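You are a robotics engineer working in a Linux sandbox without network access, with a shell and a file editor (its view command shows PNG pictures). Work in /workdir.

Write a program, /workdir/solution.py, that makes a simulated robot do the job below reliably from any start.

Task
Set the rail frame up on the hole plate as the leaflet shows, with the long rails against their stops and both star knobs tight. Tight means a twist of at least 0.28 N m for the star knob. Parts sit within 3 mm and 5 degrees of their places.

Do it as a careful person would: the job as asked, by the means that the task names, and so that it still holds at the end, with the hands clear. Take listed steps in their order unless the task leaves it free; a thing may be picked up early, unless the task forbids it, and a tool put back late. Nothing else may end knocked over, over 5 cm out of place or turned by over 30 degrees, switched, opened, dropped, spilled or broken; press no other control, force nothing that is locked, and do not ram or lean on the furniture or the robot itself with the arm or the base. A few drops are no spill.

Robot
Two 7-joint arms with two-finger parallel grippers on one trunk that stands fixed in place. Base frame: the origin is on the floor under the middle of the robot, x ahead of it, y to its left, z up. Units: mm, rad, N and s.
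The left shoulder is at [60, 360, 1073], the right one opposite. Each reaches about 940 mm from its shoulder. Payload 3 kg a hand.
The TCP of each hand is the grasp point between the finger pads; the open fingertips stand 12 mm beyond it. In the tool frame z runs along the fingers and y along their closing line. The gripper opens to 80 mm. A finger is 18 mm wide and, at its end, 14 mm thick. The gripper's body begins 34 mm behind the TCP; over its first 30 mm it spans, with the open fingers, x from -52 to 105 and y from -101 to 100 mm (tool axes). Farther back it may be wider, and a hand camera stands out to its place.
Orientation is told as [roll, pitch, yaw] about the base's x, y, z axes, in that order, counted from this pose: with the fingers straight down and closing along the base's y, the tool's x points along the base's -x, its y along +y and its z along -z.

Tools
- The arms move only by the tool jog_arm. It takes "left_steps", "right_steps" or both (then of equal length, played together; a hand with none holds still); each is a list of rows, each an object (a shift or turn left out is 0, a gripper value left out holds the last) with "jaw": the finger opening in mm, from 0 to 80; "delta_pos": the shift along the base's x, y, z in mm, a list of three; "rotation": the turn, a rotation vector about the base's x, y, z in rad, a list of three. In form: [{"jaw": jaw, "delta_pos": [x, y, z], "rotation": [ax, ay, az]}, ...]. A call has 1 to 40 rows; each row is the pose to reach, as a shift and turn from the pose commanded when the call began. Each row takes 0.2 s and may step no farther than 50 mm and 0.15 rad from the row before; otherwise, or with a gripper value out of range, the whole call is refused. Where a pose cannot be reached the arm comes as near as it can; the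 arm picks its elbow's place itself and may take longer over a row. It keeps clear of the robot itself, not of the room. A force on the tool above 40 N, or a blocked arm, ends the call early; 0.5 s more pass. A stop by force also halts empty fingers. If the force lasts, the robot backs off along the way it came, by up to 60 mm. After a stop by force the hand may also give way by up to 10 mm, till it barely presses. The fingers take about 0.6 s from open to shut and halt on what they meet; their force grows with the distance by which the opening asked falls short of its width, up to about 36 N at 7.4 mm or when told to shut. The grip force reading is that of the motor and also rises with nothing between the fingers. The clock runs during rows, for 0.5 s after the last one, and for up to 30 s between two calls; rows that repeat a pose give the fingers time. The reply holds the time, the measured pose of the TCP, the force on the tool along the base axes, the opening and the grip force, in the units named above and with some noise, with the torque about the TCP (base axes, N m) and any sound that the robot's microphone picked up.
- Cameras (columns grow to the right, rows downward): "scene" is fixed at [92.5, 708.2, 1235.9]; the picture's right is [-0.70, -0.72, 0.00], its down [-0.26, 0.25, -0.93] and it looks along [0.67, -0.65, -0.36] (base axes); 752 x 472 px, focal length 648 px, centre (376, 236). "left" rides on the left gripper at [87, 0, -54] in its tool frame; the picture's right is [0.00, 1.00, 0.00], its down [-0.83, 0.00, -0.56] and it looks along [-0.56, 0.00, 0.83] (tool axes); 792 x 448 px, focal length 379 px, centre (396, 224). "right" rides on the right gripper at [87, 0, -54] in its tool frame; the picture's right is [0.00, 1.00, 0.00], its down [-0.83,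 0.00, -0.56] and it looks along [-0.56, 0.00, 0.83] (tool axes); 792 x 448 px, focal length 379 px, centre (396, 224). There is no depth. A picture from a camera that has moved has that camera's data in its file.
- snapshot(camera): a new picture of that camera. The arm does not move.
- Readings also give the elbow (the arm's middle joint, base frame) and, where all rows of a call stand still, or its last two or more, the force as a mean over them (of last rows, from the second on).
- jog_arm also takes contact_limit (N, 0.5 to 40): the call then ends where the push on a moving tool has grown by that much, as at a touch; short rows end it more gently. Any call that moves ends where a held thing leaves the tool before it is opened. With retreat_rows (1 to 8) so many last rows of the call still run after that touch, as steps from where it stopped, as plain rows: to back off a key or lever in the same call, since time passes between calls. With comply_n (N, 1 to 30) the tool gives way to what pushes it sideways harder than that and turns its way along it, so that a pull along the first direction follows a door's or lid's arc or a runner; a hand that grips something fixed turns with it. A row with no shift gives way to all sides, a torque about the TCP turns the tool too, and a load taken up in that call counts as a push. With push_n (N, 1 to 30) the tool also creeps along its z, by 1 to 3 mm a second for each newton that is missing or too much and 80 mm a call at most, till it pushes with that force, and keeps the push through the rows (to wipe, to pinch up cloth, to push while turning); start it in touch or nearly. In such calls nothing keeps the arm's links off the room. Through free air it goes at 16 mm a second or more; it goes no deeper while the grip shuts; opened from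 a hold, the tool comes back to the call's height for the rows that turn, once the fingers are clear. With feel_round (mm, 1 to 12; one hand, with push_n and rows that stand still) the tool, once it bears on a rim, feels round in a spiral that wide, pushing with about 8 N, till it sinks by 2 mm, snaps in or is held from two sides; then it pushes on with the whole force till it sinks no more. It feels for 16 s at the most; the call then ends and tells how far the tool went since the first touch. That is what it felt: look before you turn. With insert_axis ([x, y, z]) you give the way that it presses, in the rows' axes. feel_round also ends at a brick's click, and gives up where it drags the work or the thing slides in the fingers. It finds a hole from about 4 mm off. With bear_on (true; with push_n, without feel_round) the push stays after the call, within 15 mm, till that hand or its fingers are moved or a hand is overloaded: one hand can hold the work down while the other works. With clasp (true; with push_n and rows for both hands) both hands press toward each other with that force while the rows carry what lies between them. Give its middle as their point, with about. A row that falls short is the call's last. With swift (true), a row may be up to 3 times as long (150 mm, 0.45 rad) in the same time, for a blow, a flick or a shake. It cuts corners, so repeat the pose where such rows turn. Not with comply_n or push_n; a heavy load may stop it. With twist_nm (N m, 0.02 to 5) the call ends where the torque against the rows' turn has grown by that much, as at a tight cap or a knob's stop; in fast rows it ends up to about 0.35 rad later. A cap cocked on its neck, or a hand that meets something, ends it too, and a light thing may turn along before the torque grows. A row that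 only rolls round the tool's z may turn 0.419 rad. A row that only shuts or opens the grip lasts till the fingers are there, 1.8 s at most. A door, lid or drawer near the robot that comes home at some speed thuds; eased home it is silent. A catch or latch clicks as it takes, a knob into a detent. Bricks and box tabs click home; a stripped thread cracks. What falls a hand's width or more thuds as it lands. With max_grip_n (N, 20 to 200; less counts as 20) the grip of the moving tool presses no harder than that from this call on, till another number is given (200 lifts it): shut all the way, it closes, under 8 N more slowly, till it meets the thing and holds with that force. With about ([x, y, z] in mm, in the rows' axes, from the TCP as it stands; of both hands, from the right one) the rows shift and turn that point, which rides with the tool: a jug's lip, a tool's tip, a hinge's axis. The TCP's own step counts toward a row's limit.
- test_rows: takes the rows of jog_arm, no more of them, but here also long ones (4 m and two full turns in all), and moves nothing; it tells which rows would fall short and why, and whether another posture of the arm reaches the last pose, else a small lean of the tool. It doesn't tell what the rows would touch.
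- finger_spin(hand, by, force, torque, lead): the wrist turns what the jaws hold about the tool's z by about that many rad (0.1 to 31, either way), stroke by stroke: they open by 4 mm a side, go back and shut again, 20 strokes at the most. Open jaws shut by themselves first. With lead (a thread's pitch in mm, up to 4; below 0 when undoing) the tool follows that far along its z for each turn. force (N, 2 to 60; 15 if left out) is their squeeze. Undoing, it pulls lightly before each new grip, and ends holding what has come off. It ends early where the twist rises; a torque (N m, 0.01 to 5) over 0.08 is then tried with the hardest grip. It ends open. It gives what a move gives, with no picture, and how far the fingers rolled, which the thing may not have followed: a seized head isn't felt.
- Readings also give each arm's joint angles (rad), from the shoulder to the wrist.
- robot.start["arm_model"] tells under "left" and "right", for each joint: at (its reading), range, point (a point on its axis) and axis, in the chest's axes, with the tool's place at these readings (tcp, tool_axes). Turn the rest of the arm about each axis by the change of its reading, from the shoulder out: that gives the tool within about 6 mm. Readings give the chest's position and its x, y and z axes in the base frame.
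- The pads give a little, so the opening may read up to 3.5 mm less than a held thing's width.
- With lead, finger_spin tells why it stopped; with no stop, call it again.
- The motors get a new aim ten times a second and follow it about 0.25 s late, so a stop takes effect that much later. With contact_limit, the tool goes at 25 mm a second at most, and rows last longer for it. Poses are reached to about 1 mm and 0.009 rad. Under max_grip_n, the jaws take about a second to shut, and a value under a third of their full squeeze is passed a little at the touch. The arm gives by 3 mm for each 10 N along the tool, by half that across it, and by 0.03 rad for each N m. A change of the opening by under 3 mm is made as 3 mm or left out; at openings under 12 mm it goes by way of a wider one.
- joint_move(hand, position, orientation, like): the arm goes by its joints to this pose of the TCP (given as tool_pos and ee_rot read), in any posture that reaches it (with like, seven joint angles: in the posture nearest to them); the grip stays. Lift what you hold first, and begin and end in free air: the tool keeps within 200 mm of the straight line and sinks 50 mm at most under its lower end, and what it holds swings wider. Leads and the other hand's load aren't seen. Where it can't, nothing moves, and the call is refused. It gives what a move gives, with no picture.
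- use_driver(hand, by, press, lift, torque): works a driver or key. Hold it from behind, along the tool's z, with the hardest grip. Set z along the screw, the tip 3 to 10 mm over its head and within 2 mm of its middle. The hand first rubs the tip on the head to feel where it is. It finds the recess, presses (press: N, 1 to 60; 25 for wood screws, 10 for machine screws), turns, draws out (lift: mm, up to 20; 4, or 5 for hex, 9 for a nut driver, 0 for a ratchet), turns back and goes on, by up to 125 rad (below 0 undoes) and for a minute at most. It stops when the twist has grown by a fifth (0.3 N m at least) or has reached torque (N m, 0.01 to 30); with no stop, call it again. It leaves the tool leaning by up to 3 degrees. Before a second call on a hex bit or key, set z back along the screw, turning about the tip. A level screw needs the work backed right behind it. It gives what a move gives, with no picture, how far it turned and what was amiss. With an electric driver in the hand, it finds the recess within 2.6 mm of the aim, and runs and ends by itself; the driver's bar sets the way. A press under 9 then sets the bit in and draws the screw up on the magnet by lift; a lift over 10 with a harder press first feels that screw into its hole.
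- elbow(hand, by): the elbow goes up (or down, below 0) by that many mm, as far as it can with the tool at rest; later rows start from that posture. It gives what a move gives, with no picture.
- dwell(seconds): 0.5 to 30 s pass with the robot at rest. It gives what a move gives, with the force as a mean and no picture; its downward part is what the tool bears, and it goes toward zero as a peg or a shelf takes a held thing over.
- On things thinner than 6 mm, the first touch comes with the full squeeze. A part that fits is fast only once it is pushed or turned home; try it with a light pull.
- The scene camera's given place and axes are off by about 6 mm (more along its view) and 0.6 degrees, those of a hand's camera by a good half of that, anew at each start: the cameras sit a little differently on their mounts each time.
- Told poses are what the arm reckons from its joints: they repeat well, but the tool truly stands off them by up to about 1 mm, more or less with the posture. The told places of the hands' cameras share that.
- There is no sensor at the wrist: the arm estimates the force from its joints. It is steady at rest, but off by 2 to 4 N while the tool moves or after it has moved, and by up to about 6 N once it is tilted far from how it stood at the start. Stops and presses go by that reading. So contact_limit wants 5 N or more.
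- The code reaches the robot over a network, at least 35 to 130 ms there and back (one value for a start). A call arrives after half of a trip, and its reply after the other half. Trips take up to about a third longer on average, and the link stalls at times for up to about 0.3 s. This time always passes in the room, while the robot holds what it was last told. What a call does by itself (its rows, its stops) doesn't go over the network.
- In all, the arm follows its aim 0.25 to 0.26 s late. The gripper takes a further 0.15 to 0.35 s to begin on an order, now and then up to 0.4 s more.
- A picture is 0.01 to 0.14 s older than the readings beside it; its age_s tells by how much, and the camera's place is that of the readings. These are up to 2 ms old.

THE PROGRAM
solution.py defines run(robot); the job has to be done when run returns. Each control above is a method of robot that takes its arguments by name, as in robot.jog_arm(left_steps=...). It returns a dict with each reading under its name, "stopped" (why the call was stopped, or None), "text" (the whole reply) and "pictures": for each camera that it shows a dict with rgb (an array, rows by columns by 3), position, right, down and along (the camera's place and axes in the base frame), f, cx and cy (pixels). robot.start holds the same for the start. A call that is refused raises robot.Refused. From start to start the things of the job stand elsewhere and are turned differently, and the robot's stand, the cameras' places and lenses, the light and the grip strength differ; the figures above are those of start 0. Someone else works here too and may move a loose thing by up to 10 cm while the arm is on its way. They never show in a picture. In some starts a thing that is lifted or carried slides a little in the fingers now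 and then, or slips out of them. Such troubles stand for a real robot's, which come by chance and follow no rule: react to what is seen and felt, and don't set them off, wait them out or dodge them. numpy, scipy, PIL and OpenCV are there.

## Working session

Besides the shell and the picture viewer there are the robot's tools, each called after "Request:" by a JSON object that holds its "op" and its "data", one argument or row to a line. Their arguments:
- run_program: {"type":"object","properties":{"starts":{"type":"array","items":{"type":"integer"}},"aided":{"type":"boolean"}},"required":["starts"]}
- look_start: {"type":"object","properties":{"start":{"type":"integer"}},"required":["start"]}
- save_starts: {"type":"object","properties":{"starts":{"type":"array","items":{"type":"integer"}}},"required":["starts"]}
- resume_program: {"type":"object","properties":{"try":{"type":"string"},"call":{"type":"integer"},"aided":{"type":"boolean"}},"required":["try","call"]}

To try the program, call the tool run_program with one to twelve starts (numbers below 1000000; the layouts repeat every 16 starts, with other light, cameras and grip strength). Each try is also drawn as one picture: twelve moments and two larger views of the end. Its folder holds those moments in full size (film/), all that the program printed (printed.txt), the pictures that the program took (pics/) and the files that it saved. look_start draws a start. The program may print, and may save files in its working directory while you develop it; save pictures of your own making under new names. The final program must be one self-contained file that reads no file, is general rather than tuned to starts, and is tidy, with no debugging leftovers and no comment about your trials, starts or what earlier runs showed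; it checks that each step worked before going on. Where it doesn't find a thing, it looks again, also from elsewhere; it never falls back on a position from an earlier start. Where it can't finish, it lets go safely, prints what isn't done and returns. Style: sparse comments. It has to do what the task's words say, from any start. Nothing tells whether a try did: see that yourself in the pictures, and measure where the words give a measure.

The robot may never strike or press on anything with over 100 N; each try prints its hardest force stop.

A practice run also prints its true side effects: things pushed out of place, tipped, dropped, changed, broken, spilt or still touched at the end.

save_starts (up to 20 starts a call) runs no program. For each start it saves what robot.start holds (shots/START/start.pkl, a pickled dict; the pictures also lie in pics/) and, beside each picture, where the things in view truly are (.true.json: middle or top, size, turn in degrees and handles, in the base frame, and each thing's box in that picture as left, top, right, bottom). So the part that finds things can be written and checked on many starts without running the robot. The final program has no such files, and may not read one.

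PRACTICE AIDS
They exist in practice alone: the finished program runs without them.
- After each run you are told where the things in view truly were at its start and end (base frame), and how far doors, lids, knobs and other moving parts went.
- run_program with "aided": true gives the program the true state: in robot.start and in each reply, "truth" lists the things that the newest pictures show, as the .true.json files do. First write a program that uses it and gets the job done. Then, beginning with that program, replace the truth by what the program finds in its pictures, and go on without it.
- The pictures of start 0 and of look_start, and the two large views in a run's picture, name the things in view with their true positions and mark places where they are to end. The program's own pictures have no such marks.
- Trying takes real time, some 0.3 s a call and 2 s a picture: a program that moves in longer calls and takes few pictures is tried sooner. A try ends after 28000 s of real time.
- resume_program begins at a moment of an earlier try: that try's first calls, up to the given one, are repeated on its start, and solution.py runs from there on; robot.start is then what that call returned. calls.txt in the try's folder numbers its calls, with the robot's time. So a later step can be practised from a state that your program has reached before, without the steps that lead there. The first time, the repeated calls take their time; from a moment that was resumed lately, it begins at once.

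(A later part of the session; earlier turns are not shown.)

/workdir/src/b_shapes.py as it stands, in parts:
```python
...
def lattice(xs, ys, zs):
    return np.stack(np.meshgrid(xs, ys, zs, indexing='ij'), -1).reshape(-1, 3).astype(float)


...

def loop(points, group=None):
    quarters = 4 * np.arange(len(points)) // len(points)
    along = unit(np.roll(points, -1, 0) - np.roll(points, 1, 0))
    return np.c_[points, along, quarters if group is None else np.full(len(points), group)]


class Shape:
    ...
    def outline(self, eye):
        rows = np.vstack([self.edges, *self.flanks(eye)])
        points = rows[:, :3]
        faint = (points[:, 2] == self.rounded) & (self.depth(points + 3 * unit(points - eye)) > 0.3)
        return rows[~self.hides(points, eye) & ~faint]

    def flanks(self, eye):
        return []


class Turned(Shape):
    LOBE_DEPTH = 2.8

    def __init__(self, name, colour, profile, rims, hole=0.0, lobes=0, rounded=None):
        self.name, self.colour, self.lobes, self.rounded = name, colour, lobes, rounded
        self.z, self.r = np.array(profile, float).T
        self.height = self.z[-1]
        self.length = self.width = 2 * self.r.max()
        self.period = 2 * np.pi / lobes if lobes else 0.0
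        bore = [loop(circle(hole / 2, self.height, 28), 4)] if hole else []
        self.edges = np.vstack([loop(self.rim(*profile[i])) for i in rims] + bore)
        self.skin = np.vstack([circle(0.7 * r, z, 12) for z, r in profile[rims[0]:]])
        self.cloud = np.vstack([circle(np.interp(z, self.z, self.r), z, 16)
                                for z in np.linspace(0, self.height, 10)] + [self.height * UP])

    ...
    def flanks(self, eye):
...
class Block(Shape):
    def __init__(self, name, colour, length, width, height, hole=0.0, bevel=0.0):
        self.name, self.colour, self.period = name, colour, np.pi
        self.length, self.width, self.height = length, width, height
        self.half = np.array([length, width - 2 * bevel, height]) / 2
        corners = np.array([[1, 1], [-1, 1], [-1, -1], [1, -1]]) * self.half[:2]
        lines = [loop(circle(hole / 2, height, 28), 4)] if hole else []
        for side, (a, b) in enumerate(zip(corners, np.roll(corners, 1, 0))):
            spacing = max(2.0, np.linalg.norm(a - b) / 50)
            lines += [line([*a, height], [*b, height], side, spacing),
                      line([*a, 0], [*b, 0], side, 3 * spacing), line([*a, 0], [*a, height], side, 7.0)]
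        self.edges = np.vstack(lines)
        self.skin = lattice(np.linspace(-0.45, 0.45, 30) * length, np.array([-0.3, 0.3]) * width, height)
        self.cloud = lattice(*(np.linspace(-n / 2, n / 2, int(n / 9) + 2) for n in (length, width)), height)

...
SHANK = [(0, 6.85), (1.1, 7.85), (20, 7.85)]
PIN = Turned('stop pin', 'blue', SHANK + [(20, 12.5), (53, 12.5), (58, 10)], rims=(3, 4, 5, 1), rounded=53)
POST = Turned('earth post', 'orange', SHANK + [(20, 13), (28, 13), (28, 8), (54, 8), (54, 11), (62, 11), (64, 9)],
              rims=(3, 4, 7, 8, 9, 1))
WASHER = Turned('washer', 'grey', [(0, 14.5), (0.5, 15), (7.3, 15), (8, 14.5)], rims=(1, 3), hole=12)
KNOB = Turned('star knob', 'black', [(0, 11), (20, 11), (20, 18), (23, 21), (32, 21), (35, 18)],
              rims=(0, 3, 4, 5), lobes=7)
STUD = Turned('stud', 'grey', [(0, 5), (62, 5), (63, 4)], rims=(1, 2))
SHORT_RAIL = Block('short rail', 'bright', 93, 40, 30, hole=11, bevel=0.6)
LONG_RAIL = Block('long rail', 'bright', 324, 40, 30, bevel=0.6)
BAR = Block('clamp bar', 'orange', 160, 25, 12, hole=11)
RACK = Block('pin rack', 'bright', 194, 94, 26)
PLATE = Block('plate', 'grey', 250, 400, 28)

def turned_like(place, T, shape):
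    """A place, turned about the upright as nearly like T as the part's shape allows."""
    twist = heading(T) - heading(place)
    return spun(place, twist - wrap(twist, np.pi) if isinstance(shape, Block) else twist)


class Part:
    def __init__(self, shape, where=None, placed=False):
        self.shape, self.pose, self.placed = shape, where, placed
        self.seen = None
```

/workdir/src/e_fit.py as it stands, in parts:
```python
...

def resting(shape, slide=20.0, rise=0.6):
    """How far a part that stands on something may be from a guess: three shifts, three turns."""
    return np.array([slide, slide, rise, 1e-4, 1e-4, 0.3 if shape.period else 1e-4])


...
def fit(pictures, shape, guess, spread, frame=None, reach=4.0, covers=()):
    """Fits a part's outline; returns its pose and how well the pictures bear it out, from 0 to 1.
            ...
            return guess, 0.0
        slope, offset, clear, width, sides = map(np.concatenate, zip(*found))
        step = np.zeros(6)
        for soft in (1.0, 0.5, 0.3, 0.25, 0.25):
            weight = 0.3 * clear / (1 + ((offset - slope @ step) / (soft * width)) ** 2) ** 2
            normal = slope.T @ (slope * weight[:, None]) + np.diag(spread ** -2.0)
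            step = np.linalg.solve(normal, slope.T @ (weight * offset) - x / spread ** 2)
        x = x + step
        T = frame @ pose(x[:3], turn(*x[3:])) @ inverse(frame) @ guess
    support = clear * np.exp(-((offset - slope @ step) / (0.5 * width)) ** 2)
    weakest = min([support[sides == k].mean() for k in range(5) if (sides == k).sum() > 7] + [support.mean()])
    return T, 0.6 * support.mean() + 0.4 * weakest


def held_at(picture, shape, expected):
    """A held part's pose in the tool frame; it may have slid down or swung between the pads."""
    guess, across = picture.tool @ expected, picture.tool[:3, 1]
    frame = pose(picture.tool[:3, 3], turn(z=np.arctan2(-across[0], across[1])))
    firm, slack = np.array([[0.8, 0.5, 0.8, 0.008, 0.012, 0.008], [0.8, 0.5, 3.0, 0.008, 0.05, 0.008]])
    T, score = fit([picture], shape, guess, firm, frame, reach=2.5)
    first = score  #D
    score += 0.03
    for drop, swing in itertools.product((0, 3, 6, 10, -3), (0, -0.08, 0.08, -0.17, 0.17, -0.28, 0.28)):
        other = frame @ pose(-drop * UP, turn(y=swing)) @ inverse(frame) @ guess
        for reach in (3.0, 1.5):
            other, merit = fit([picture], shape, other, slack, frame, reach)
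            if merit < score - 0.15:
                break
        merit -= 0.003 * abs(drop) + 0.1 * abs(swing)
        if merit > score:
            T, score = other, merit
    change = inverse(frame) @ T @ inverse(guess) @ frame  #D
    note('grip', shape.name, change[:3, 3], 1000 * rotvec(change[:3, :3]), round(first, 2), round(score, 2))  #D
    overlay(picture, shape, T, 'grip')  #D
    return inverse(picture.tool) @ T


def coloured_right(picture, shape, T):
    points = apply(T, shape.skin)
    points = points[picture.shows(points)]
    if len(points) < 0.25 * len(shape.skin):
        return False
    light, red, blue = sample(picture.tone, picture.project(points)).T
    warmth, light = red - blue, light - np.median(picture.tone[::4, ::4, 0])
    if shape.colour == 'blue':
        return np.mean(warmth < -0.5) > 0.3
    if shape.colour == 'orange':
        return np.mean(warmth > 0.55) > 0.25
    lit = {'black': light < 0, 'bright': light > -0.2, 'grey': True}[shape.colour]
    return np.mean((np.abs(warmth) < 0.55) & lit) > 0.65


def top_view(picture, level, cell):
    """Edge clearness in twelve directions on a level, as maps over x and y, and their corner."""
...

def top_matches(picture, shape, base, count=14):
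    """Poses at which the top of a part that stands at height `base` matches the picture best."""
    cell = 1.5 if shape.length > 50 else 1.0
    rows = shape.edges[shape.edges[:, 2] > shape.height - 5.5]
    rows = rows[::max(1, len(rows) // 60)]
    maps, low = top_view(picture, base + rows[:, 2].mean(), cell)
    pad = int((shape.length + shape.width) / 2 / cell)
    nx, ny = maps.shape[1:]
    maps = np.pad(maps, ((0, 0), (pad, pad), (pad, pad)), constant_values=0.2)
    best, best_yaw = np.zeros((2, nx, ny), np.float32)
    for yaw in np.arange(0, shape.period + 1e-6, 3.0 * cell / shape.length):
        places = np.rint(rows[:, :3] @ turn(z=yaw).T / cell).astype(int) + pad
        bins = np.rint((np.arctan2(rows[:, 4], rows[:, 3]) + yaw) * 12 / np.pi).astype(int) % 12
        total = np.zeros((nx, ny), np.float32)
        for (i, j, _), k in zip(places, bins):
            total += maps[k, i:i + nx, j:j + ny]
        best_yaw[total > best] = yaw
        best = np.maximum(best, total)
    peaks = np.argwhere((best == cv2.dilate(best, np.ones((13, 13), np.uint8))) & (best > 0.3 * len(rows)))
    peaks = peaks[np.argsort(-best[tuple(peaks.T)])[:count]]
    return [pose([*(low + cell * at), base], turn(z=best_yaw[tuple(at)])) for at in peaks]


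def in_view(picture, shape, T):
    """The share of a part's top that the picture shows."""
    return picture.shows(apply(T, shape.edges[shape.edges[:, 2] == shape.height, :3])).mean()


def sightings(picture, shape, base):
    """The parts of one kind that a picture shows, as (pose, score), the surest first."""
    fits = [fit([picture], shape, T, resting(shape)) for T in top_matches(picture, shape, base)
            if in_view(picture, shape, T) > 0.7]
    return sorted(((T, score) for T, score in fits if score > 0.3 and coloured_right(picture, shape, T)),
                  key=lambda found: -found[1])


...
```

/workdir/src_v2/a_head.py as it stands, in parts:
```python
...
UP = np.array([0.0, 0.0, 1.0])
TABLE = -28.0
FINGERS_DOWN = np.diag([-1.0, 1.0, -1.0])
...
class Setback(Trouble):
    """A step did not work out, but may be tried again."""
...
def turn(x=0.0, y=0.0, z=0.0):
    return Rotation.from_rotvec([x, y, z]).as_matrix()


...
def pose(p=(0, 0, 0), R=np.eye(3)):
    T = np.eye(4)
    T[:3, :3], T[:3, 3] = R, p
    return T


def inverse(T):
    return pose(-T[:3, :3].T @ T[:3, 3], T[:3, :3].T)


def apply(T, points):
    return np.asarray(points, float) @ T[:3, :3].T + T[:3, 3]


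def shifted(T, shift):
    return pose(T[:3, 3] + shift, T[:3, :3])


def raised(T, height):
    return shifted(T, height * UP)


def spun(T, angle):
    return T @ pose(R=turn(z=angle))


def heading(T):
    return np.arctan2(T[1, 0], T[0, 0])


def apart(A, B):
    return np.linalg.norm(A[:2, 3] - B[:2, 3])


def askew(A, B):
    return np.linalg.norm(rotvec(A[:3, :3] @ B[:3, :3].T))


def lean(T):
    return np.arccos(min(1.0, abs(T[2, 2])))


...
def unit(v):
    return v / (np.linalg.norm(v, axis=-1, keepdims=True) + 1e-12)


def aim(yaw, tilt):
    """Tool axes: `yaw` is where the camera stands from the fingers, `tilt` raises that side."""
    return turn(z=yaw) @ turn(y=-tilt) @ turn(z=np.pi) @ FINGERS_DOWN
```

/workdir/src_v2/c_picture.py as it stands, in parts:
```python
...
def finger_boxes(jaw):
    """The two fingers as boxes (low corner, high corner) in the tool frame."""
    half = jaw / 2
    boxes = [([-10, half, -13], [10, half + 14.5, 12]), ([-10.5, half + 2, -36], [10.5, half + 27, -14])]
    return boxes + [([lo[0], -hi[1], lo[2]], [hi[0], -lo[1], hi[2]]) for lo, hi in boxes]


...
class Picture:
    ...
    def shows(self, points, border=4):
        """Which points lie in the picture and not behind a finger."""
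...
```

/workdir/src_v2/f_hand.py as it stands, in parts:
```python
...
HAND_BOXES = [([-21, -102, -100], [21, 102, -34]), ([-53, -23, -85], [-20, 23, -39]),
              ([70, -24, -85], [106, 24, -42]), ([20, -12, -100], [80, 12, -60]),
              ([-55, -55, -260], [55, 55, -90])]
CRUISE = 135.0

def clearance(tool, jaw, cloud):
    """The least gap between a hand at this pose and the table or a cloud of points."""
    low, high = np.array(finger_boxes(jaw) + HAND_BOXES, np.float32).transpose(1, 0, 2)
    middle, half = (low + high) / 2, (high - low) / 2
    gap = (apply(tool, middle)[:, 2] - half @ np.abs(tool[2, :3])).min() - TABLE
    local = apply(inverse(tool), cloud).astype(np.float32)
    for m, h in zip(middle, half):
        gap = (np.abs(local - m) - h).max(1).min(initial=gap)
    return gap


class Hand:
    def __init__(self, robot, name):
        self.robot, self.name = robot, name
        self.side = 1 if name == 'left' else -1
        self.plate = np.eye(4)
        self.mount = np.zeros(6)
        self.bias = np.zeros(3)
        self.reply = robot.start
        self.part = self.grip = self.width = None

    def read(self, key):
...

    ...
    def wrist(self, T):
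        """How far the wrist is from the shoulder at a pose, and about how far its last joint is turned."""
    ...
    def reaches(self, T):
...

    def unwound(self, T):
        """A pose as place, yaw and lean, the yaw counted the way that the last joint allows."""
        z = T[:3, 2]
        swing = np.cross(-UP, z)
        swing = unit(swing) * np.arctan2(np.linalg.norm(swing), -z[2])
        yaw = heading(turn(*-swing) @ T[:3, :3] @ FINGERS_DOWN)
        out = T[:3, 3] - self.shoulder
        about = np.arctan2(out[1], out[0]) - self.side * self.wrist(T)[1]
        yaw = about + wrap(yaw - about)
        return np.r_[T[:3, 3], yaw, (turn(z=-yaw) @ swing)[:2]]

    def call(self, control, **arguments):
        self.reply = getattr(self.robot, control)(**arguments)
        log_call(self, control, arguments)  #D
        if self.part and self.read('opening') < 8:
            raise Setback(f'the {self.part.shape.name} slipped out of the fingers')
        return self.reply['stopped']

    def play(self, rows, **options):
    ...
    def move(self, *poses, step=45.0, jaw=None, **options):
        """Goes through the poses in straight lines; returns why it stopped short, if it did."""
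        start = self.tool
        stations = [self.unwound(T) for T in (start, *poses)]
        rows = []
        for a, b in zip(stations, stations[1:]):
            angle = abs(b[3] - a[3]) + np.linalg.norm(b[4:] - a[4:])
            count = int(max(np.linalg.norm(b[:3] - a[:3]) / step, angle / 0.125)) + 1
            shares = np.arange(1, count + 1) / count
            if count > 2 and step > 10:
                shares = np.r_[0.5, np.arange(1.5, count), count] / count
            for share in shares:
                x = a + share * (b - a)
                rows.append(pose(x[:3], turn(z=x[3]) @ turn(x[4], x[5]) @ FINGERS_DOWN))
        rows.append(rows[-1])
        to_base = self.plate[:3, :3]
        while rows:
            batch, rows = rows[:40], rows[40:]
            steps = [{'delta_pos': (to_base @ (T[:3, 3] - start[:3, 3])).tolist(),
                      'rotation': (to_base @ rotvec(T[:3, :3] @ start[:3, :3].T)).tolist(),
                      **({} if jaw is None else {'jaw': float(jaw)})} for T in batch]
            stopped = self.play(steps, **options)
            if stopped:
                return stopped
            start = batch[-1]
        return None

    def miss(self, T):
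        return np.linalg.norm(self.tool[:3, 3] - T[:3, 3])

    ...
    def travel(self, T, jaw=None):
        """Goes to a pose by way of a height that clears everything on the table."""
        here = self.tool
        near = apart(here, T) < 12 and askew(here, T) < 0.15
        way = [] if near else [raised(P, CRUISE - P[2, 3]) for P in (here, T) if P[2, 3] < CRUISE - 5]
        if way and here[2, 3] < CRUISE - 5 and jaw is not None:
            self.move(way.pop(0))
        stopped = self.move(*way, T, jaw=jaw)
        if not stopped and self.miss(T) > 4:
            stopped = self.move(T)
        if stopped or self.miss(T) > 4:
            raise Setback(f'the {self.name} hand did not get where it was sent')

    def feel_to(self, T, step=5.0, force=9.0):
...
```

```bash
cd /workdir && python - <<'E'
def edit(p, *pairs):
    s=open(p).read()
    for a,b in pairs:
        assert s.count(a)==1,(p,a,s.count(a))
        s=s.replace(a,b)
    open(p,'w').write(s)

edit('src/a_head.py',
("def lean(T):\n    return np.arccos(min(1.0, abs(T[2, 2])))","def lean(T):\n    return np.arccos(np.clip(T[2, 2], -1, 1))"),
("def spun(T, angle):\n    return T @ pose(R=turn(z=angle))\n","""def spun(T, angle):
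    return T @ pose(R=turn(z=angle))


def drawn_back(T, distance):
    return T @ pose([0, 0, -distance])


def moved_in(frame, change, T):
    return frame @ change @ inverse(frame) @ T
"""))

edit('src/b_shapes.py',
("def loop(points, group=None):","""def box_points(low, high, spacing):
    return lattice(*(np.linspace(a, b, int((b - a) / spacing) + 2) for a, b in zip(low, high)))


def loop(points, group=None):"""),
("""    def flanks(self, eye):
        return []
""","""    def flanks(self, eye):
        return []

    def rests(self):
        \"\"\"The poses in which it can lie on a level at height 0, upright first.\"\"\"
        poses = [pose(R=turn(*tumble)) for tumble in [(0, 0), *self.tumbles]]
        return [raised(T, -apply(T, self.cloud)[:, 2].min()) for T in poses]
"""),
("""    def __init__(self, name, colour, profile, rims, hole=0.0, lobes=0, rounded=None):
        self.name, self.colour, self.lobes, self.rounded = name, colour, lobes, rounded""",
"""    def __init__(self, name, colour, profile, rims, hole=0.0, lobes=0, rounded=None, lying=None):
        self.name, self.colour, self.lobes, self.rounded = name, colour, lobes, rounded
        self.tumbles = [(0, lying), (0, np.pi)] if lying else []"""),
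("""        self.length, self.width, self.height = length, width, height
""","""        self.length, self.width, self.height = length, width, height
        self.tumbles = [(np.pi / 2, 0)] if bevel else []
"""),
("""        self.cloud = lattice(*(np.linspace(-n / 2, n / 2, int(n / 9) + 2) for n in (length, width)), height)""",
"""        sides = (np.linspace(-n / 2, n / 2, int(n / 9) + 2) for n in (length, width))
        self.cloud = lattice(*sides, [0, height])"""),
("rims=(3, 4, 5, 1), rounded=53)","rims=(3, 4, 5, 1), rounded=53,\n             lying=np.pi / 2)"),
("rims=(3, 4, 7, 8, 9, 1))","rims=(3, 4, 7, 8, 9, 1), lying=1.63)"),
("rims=(0, 3, 4, 5), lobes=7)","rims=(0, 3, 4, 5), lobes=7, lying=1.2)"),
("RACK = Block('pin rack', 'bright', 194, 94, 26)","RACK = Block('pin rack', None, 194, 94, 26)"),
("PLATE = Block('plate', 'grey',","PLATE = Block('plate', None,"),
("""    \"\"\"A place, turned about the upright as nearly like T as the part's shape allows.\"\"\"
    twist = heading(T) - heading(place)""","""    \"\"\"A place, turned about the part's own upright as nearly like T as its shape allows.\"\"\"
    twist = heading(inverse(place) @ T)"""),
("""        self.seen = None
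""","""        self.seen = None

    @property
    def fallen(self):
        return bool(self.shape.tumbles) and lean(self.pose) > 0.6
"""))

edit('src/e_fit.py',
('''def resting(shape, slide=20.0, rise=0.6):
    """How far a part that stands on something may be from a guess: three shifts, three turns."""
    return np.array([slide, slide, rise, 1e-4, 1e-4, 0.3 if shape.period else 1e-4])
''','''def resting(slide=20.0, rise=0.6, tip=1e-4):
    """How far a part that lies on something may be from a guess: three shifts, three turns."""
    return np.array([slide, slide, rise, tip, tip, 0.3])


def convincing(shape, score):
    """A long rail's sides match anywhere along it, so it needs a score that its ends must share in."""
    return score > (0.58 if shape is LONG_RAIL else 0.42 if isinstance(shape, Block) else 0.35)
'''),
("T = frame @ pose(x[:3], turn(*x[3:])) @ inverse(frame) @ guess","T = moved_in(frame, pose(x[:3], turn(*x[3:])), guess)"),
("def held_at(picture, shape, expected):",'''def locate(pictures, shape, guess, spread, covers=()):
    """Like `fit`, but also tries a knob's lobes at other angles and a long rail farther along itself."""
    guesses = [spun(guess, k * shape.period / 4) for k in range(4)] if shape is KNOB else [guess]
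    fits = [fit(pictures, shape, T, spread, covers=covers) for T in guesses]
    if shape is LONG_RAIL and 0.25 < fits[0][1] < 0.65:
        fits += [fit(pictures, shape, fits[0][0] @ pose([along, 0, 0]), spread, covers=covers)
                 for along in range(-57, 58, 6)]
    return max(fits, key=lambda found: found[1])


def held_at(picture, shape, expected):'''),
("other = frame @ pose(-drop * UP, turn(y=swing)) @ inverse(frame) @ guess","other = moved_in(frame, pose(-drop * UP, turn(y=swing)), guess)"),
("""    if shape.colour == 'blue':
""","""    if shape.colour is None:
        return True
    if shape.colour == 'blue':
"""),
('''def top_matches(picture, shape, base, count=14):
    """Poses at which the top of a part that stands at height `base` matches the picture best."""
    cell = 1.5 if shape.length > 50 else 1.0
    rows = shape.edges[shape.edges[:, 2] > shape.height - 5.5]
    rows = rows[::max(1, len(rows) // 60)]
    maps, low = top_view(picture, base + rows[:, 2].mean(), cell)
    pad = int((shape.length + shape.width) / 2 / cell)
''','''def top_matches(picture, shape, rest, count=14):
    """Poses, like `rest` but shifted and turned on its level, at which a part's top matches best."""
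    lying = isinstance(shape, Turned) and abs(rest[2, 2]) < 0.9
    cell = 1.5 if shape.length > 50 or lying else 1.0
    rows = shape.outline(apply(inverse(rest), 2000 * UP))
    rows = np.c_[apply(rest, rows[:, :3]), rows[:, 3:6] @ rest[:3, :3].T]
    rows = rows[rows[:, 2] > rows[:, 2].max() - (30 if lying else 5.5 if rest[2, 2] > 0 else 22)]
    rows = rows[::max(1, len(rows) // 60)]
    maps, low = top_view(picture, rows[:, 2].mean(), cell)
    extent = np.linalg.norm(rows[:, :2], axis=1).max()
    pad = int(extent / cell) + 2
'''),
("np.arange(0, shape.period + 1e-6, 3.0 * cell / shape.length):","np.arange(0, 2 * np.pi if lying else shape.period + 1e-6, (3.0 if lying else 1.5) * cell / extent):"),
("    return [pose([*(low + cell * at), base], turn(z=best_yaw[tuple(at)])) for at in peaks]","    return [pose([*(low + cell * at), 0], turn(z=best_yaw[tuple(at)])) @ rest for at in peaks]"),
('''    """The share of a part's top that the picture shows."""
    return picture.shows(apply(T, shape.edges[shape.edges[:, 2] == shape.height, :3])).mean()
''','''    return picture.shows(apply(T, shape.cloud)).mean()
'''),
('''def sightings(picture, shape, base):
    """The parts of one kind that a picture shows, as (pose, score), the surest first."""
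    fits = [fit([picture], shape, T, resting(shape)) for T in top_matches(picture, shape, base)
            if in_view(picture, shape, T) > 0.7]
''','''def sightings(picture, shape, rests, spread):
    """The parts of one kind that a picture shows, as (pose, score), the surest first."""
    guesses = [T for rest in rests for T in top_matches(picture, shape, rest)]
    fits = [locate([picture], shape, T, spread) for T in guesses if in_view(picture, shape, T) > 0.7]
'''))

edit('src/f_hand.py',
('''        if self.part and self.read('opening') < 8:
            raise Setback(f'the {self.part.shape.name} slipped out of the fingers')
        return self.reply['stopped']
''','''        stopped = self.reply['stopped']
        if self.part and (self.read('opening') < 8 or 'left the tool' in (stopped or '')):
            part, self.part = self.part, None
            part.seen = self.tool
            raise Setback(f'the {part.shape.name} slipped out of the fingers')
        return stopped
'''),
('''    def unwound(self, T):''','''    def within_reach(self, T):
        """A pose in free air, drawn toward the shoulder as far as the arm needs."""
        beyond = max(0.0, self.wrist(T)[0] - 712) * (T[2, 3] > CRUISE - 5)
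        return shifted(T, 1.2 * beyond * unit((self.shoulder - T[:3, 3]) * [1, 1, 0]))

    def unwound(self, T):'''),
('''            count = int(max(np.linalg.norm(b[:3] - a[:3]) / step, angle / 0.125)) + 1
''','''            way = np.linalg.norm(b[:3] - a[:3])
            count = int(max(way / step, angle / 0.125, (way + 140 * angle) / 45)) + 1
'''),
("rows.append(pose(x[:3], turn(z=x[3]) @ turn(x[4], x[5]) @ FINGERS_DOWN))","rows.append(self.within_reach(pose(x[:3], turn(z=x[3]) @ turn(x[4], x[5]) @ FINGERS_DOWN)))"),
('''            if stopped:
                return stopped
            start = batch[-1]
''','''            start = batch[-1]
            if stopped or self.miss(start) > 10 or askew(self.tool, start) > 0.1:
                return stopped or 'out of reach'
'''),
('''        here = self.tool
        near = apart(here, T) < 12 and askew(here, T) < 0.15
        way = [] if near else [raised(P, CRUISE - P[2, 3]) for P in (here, T) if P[2, 3] < CRUISE - 5]
        if way and here[2, 3] < CRUISE - 5 and jaw is not None:
            self.move(way.pop(0))
        stopped = self.move(*way, T, jaw=jaw)
        if not stopped and self.miss(T) > 4:
            stopped = self.move(T)
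        if stopped or self.miss(T) > 4:
            raise Setback(f'the {self.name} hand did not get where it was sent')
''','''        T = self.within_reach(T)
        for _ in range(2):
            here = self.tool
            near = apart(here, T) < 12 and askew(here, T) < 0.15
            way = [] if near else [raised(P, CRUISE - P[2, 3]) for P in (here, T) if P[2, 3] < CRUISE - 5]
            if way and here[2, 3] < CRUISE - 5 and jaw is not None:
                self.move(way.pop(0))
            stopped = self.move(*way, T, jaw=jaw)
            if not stopped and self.miss(T) < 4:
                return
            if stopped not in (None, 'out of reach'):
                break
        raise Setback(f'the {self.name} hand did not get where it was sent')
'''),
("class Hand:",'''def hand_cloud(tool, jaw):
    fingers = [box_points(*box, 4.0) for box in finger_boxes(jaw)]
    return apply(tool, np.vstack(fingers + [box_points(*box, 13.0) for box in HAND_BOXES]))


class Hand:'''),
("self.part = self.grip = self.width = None","self.part = self.grip = self.width = self.source = None"))
E
cat > src/g_plan.py <<'E'
# ---------------------------------------------------------------- grips

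class Grip:
    """A way to hold a part: `tool` is the tool's pose in the part's frame."""

    def __init__(self, width, height, tilt, along=0.0, roll=0.0, yaw=0.0, back=0.0, cost=0.0):
        self.width, self.cost, self.jaw, self.square = width, cost, width + 11, not roll
        self.tool = drawn_back(pose([along, 0, height], turn(x=roll) @ aim(yaw, tilt)), back)


def graded(**choices):
    """Every mix of the choices, each given best first, at a cost that grows with its rank."""
    choices = {key: np.atleast_1d(values) for key, values in choices.items()}
    ranks = itertools.product(*(range(len(values)) for values in choices.values()))
    return [Grip(cost=0.4 * sum(rank), **{key: choices[key][i] for key, i in zip(choices, rank)}) for rank in ranks]


GRIPS = {
    PIN: graded(width=25, height=[48, 52], tilt=[0.42, 0.3, 0.58]),
    POST: graded(width=22, height=58, tilt=[0.42, 0.3, 0.58]),
    WASHER: graded(width=30, height=[9, 12, 15], tilt=[0.3, 0.15, 0.45, 0]),
    KNOB: graded(width=41.5, height=[29, 33], tilt=[0.0, 0.2, 0.4], yaw=np.pi / 2),
    BAR: graded(width=25, height=[14, 17], tilt=[0.3, 0.4, 0.15]),
    SHORT_RAIL: graded(width=40, height=[28, 32], tilt=[0.36, 0.25, 0.48], along=[-12, -22, -32, 12, 25],
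                       roll=[0, 0.1, -0.1, 0.2, -0.2]),
    LONG_RAIL: graded(width=40, height=[28, 31], tilt=[0.2, 0.46, 0.56], along=[0, 10, -10, 20, -20]),
}

# A fallen part is taken so that its usual grip stays free for the other hand.
QUARTER = np.pi / 2
SIDEWAYS = [sign * tilt for tilt in (1.57, 1.3, 1.85, 1.05, 2.1, 2.6, 2.9) for sign in (-1, 1)]
FALLEN_GRIPS = {
    PIN: graded(width=15.7, height=8, tilt=SIDEWAYS, back=[3, 6]) + graded(width=25, height=26, tilt=SIDEWAYS, back=4),
    POST: graded(width=15.7, height=8, tilt=SIDEWAYS, back=[3, 6]) + graded(width=26, height=24, tilt=SIDEWAYS, back=4),
    KNOB: graded(width=22, height=[6, 3], tilt=SIDEWAYS, back=[2, 5]),
    SHORT_RAIL: graded(width=30, height=15, tilt=[0.2, 0.4], along=38, roll=[QUARTER, -QUARTER], back=8),
    LONG_RAIL: graded(width=30, height=15, tilt=[0.2, 0.4], along=[55, -75], roll=[QUARTER, -QUARTER], back=8),
}
END_GRIPS = {shape: graded(width=shape.height, height=shape.height / 2, tilt=0, roll=[QUARTER, -QUARTER], back=[4, 7])
             for shape in (PIN, POST, KNOB)}


def spins(shape, grip):
    """The turns about its own axis that leave a part feeling the same to the fingers."""
    step = np.pi if isinstance(shape, Block) else shape.period / 2 if grip.width > 40 and shape.period else 0.16
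    return np.arange(0, 2 * np.pi - 0.01, step)


def pose_cost(hand, tool, jaw, cloud):
    if tool[2, 2] > -0.5 or not hand.reaches(tool):
        return np.inf
    gap = min(clearance(tool, jaw, cloud), clearance(raised(tool, 22), jaw, cloud) + 1)
    stretch, roll = hand.wrist(tool)
    awkward = 0.25 * abs(roll - 2.8) + 5 * max(0, roll - 3.55) + 0.05 * max(0, stretch - 695) + 2 * abs(tool[2, 1])
    return np.inf if gap < 0.5 else awkward + 0.3 * max(0, 4.5 - gap) ** 2


def best_tool(hand, where, shape, grip, cloud):
    """The cheapest of the like poses in which a hand can hold a part, with its cost."""
    options = (spun(where, angle) @ grip.tool for angle in spins(shape, grip))
    return min(((pose_cost(hand, T, grip.jaw, cloud), T) for T in options), key=lambda option: option[0])


def meeting(giver, taker, cloud):
    """Where two hands can pass a part: (giver's tool, taker's tool, taker's grip), or None."""
    shape, held = giver.part.shape, inverse(giver.grip)
    body = hand_cloud(held, giver.width + 11)
    best, least = None, np.inf
    for grip in (grip for grip in GRIPS[shape] if grip.square):
        for angle in spins(shape, grip)[::1 if shape.period else 2]:
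            tool = spun(np.eye(4), angle) @ grip.tool
            gap = min(clearance(drawn_back(tool, way), grip.jaw, body, floor=-np.inf) for way in (0, 20))
            between = held[:3, 2] @ tool[:3, 2]
            cost = grip.cost + 0.3 * max(0, 6 - gap) ** 2 - 3 * between
            if gap < 1 or cost > least:
                continue
            down, across = unit(held[:3, 2] + tool[:3, 2]), giver.side * unit(tool[:3, 2] - held[:3, 2])
            for yaw in (0, 0.35, -0.35, 0.7, -0.7):
                R = turn(z=yaw) @ turn(y=-0.2) @ np.array([np.cross(down, across), across, -down])
                tools = [pose([-70, 0, 175], R) @ T for T in (held, tool)]
                rolls = [hand.wrist(T)[1] for hand, T in zip((giver, taker), tools)]
                total = cost + abs(yaw) + sum(0.3 * (roll - 0.85) ** 2 for roll in rolls)
                if total < least and all(hand.reaches(T) and clearance(T, 60, cloud) > 10
                                         for hand, T in zip((giver, taker), tools)):
                    best, least = (*tools, tool, grip), total
    return best


E
python - <<'E'
p='/workdir/src/f_hand.py';s=open(p).read()
s=s.replace("def clearance(tool, jaw, cloud):","def clearance(tool, jaw, cloud, floor=TABLE):").replace(".min() - TABLE",".min() - floor")
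open(p,'w').write(s)
E
```

```text
(no output)
```

```bash
cd /workdir && ls && wc -l src/* && cat build.sh && cat src/a_head.py src/b_shapes.py
```

```text
base.py
build.sh
dev.py
e1.py
e2.py
ev.sh
geo.py
montage.py
pics
runs
sheet.py
shots
solution.py
src
src_v1
src_v2
start0
t_bias.py
t_cal.py
t_det.py
t_det2.py
t_dim.py
t_hand.py
t_held.py
t_held2.py
t_leaf.py
t_list.py
t_long.py
t_plan.py
t_plan2.py
t_plate.py
t_shape.py
t_shape2.py
t_tip.py
t_wash.py
tmp
  100 src/a_head.py
  145 src/b_shapes.py
   83 src/c_picture.py
  108 src/d_plate.py
  211 src/e_fit.py
  165 src/f_hand.py
   88 src/g_plan.py
  133 src/h_cell.py
  312 src/i_job.py
   53 src/x_debug.py
   14 src/y_r2.py
   22 src/y_r3.py
   27 src/y_r4.py
   15 src/y_run.py
 1476 total
#!/bin/bash
cd /workdir/src; cat [a-w]_*.py x_debug.py ${1:-y_run.py} > ../solution.py; python -m pyflakes ../solution.py 2>/dev/null; python -c "compile(open('../solution.py').read(),'s','exec')"
"""Sets the rail frame up on the hole plate, in the order of the leaflet.

Both hand cameras are calibrated on the plate's hole grid. Every part is found by fitting its
outline to a picture, is measured again in the fingers, and is checked after it is let go.
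Poses are 4 x 4 matrices in mm, counted from the middle of the plate's top: x away from the
robot, y to its left. A part's origin is the middle of its underside.
"""
import itertools

import cv2
import numpy as np
from scipy.optimize import least_squares
from scipy.spatial.transform import Rotation

UP = np.array([0.0, 0.0, 1.0])
TABLE = -28.0
FINGERS_DOWN = np.diag([-1.0, 1.0, -1.0])


class Trouble(Exception):
    """The job cannot go on."""


class Setback(Trouble):
    """A step did not work out, but may be tried again."""


# ---------------------------------------------------------------- poses

def turn(x=0.0, y=0.0, z=0.0):
    return Rotation.from_rotvec([x, y, z]).as_matrix()


def rotvec(R):
    return Rotation.from_matrix(R).as_rotvec()


def pose(p=(0, 0, 0), R=np.eye(3)):
    T = np.eye(4)
    T[:3, :3], T[:3, 3] = R, p
    return T


def inverse(T):
    return pose(-T[:3, :3].T @ T[:3, 3], T[:3, :3].T)


def apply(T, points):
    return np.asarray(points, float) @ T[:3, :3].T + T[:3, 3]


def shifted(T, shift):
    return pose(T[:3, 3] + shift, T[:3, :3])


def raised(T, height):
    return shifted(T, height * UP)


def spun(T, angle):
    return T @ pose(R=turn(z=angle))


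def drawn_back(T, distance):
    return T @ pose([0, 0, -distance])


def moved_in(frame, change, T):
    return frame @ change @ inverse(frame) @ T


def heading(T):
    return np.arctan2(T[1, 0], T[0, 0])


def apart(A, B):
    return np.linalg.norm(A[:2, 3] - B[:2, 3])


def askew(A, B):
    return np.linalg.norm(rotvec(A[:3, :3] @ B[:3, :3].T))


def lean(T):
    return np.arccos(np.clip(T[2, 2], -1, 1))


def wrap(angle, period=2 * np.pi):
    return (angle + period / 2) % period - period / 2


def unit(v):
    return v / (np.linalg.norm(v, axis=-1, keepdims=True) + 1e-12)


def aim(yaw, tilt):
    """Tool axes: `yaw` is where the camera stands from the fingers, `tilt` raises that side."""
    return turn(z=yaw) @ turn(y=-tilt) @ turn(z=np.pi) @ FINGERS_DOWN


# ---------------------------------------------------------------- shapes

def circle(radius, z=0.0, count=56):
    a = np.linspace(0, 2 * np.pi, count, endpoint=False)
    return np.c_[radius * np.cos(a), radius * np.sin(a), np.full(count, float(z))]


def lattice(xs, ys, zs):
    return np.stack(np.meshgrid(xs, ys, zs, indexing='ij'), -1).reshape(-1, 3).astype(float)


def line(a, b, group, spacing=3.0):
    count = max(2, int(np.linalg.norm(np.subtract(b, a)) / spacing))
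    along = unit(np.subtract(b, a, dtype=float))
    return np.c_[np.linspace(a, b, count + 2)[1:-1], np.tile([*along, group], (count, 1))]


def box_points(low, high, spacing):
    return lattice(*(np.linspace(a, b, int((b - a) / spacing) + 2) for a, b in zip(low, high)))


def loop(points, group=None):
    quarters = 4 * np.arange(len(points)) // len(points)
    along = unit(np.roll(points, -1, 0) - np.roll(points, 1, 0))
    return np.c_[points, along, quarters if group is None else np.full(len(points), group)]


class Shape:
    """A kind of part. `edges` has rows of a point, a direction and the side that it belongs to."""
    MARCH = np.cumsum(np.linspace(0.9, 4.0, 22))
    rounded = None

    def hides(self, points, eye):
        along = points[:, None] + unit(eye - points)[:, None] * self.MARCH[:, None]
        return (self.depth(along) > 0.12).any(1)

    def outline(self, eye):
        rows = np.vstack([self.edges, *self.flanks(eye)])
        points = rows[:, :3]
        faint = (points[:, 2] == self.rounded) & (self.depth(points + 3 * unit(points - eye)) > 0.3)
        return rows[~self.hides(points, eye) & ~faint]

    def flanks(self, eye):
        return []

    def rests(self):
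        """The poses in which it can lie on a level at height 0, upright first."""
        poses = [pose(R=turn(*tumble)) for tumble in [(0, 0), *self.tumbles]]
        return [raised(T, -apply(T, self.cloud)[:, 2].min()) for T in poses]


class Turned(Shape):
    LOBE_DEPTH = 2.8

    def __init__(self, name, colour, profile, rims, hole=0.0, lobes=0, rounded=None, lying=None):
        self.name, self.colour, self.lobes, self.rounded = name, colour, lobes, rounded
        self.tumbles = [(0, lying), (0, np.pi)] if lying else []
        self.z, self.r = np.array(profile, float).T
        self.height = self.z[-1]
        self.length = self.width = 2 * self.r.max()
        self.period = 2 * np.pi / lobes if lobes else 0.0
        bore = [loop(circle(hole / 2, self.height, 28), 4)] if hole else []
        self.edges = np.vstack([loop(self.rim(*profile[i])) for i in rims] + bore)
        self.skin = np.vstack([circle(0.7 * r, z, 12) for z, r in profile[rims[0]:]])
        self.cloud = np.vstack([circle(np.interp(z, self.z, self.r), z, 16)
                                for z in np.linspace(0, self.height, 10)] + [self.height * UP])

    def lobed(self, radius):
        return (radius > 15) * bool(self.lobes)

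    def rim(self, z, radius):
        points = circle(radius, z, 84 if self.lobes else 56)
        wave = np.sin(self.lobes / 2 * np.arctan2(points[:, 1], points[:, 0])) ** 2
        points[:, :2] *= 1 - self.lobed(radius) * self.LOBE_DEPTH / radius * wave[:, None]
        return points

    def depth(self, points):
        z = points[..., 2]
        radius = np.interp(z, self.z, self.r)
        inward = radius - self.LOBE_DEPTH * self.lobed(radius) - np.hypot(points[..., 0], points[..., 1])
        return np.minimum(inward, np.minimum(z, self.height - z))

    def flanks(self, eye):
        lines, away = [], np.hypot(*eye[:2])
        for z0, z1, r, r1 in zip(self.z, self.z[1:], self.r, self.r[1:]):
            if r == r1 < away and z1 - z0 > 5 and not self.lobed(r):
                for a in np.arctan2(eye[1], eye[0]) + np.arccos(r / away) * np.array([-1, 1]):
                    ends = ([r * np.cos(a), r * np.sin(a), z] for z in (z0, z1))
                    lines.append(line(*ends, a // (np.pi / 2) % 4, 1.5))
        return lines


class Block(Shape):
    def __init__(self, name, colour, length, width, height, hole=0.0, bevel=0.0):
        self.name, self.colour, self.period = name, colour, np.pi
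        self.length, self.width, self.height = length, width, height
        self.tumbles = [(np.pi / 2, 0)] if bevel else []
        self.half = np.array([length, width - 2 * bevel, height]) / 2
        corners = np.array([[1, 1], [-1, 1], [-1, -1], [1, -1]]) * self.half[:2]
        lines = [loop(circle(hole / 2, height, 28), 4)] if hole else []
        for side, (a, b) in enumerate(zip(corners, np.roll(corners, 1, 0))):
            spacing = max(2.0, np.linalg.norm(a - b) / 50)
            lines += [line([*a, height], [*b, height], side, spacing),
                      line([*a, 0], [*b, 0], side, 3 * spacing), line([*a, 0], [*a, height], side, 7.0)]
        self.edges = np.vstack(lines)
        self.skin = lattice(np.linspace(-0.45, 0.45, 30) * length, np.array([-0.3, 0.3]) * width, height)
        sides = (np.linspace(-n / 2, n / 2, int(n / 9) + 2) for n in (length, width))
        self.cloud = lattice(*sides, [0, height])

    def depth(self, points):
        return (self.half - np.abs(points - self.half * UP)).min(-1)


SHANK = [(0, 6.85), (1.1, 7.85), (20, 7.85)]
PIN = Turned('stop pin', 'blue', SHANK + [(20, 12.5), (53, 12.5), (58, 10)], rims=(3, 4, 5, 1), rounded=53,
             lying=np.pi / 2)
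POST = Turned('earth post', 'orange', SHANK + [(20, 13), (28, 13), (28, 8), (54, 8), (54, 11), (62, 11), (64, 9)],
              rims=(3, 4, 7, 8, 9, 1), lying=1.63)
WASHER = Turned('washer', 'grey', [(0, 14.5), (0.5, 15), (7.3, 15), (8, 14.5)], rims=(1, 3), hole=12)
KNOB = Turned('star knob', 'black', [(0, 11), (20, 11), (20, 18), (23, 21), (32, 21), (35, 18)],
              rims=(0, 3, 4, 5), lobes=7, lying=1.2)
STUD = Turned('stud', 'grey', [(0, 5), (62, 5), (63, 4)], rims=(1, 2))
SHORT_RAIL = Block('short rail', 'bright', 93, 40, 30, hole=11, bevel=0.6)
LONG_RAIL = Block('long rail', 'bright', 324, 40, 30, bevel=0.6)
BAR = Block('clamp bar', 'orange', 160, 25, 12, hole=11)
RACK = Block('pin rack', None, 194, 94, 26)
PLATE = Block('plate', None, 250, 400, 28)


def turned_like(place, T, shape):
    """A place, turned about the part's own upright as nearly like T as its shape allows."""
    twist = heading(inverse(place) @ T)
    return spun(place, twist - wrap(twist, np.pi) if isinstance(shape, Block) else twist)


class Part:
    def __init__(self, shape, where=None, placed=False):
        self.shape, self.pose, self.placed = shape, where, placed
        self.seen = None

    @property
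    def fallen(self):
        return bool(self.shape.tumbles) and lean(self.pose) > 0.6
```

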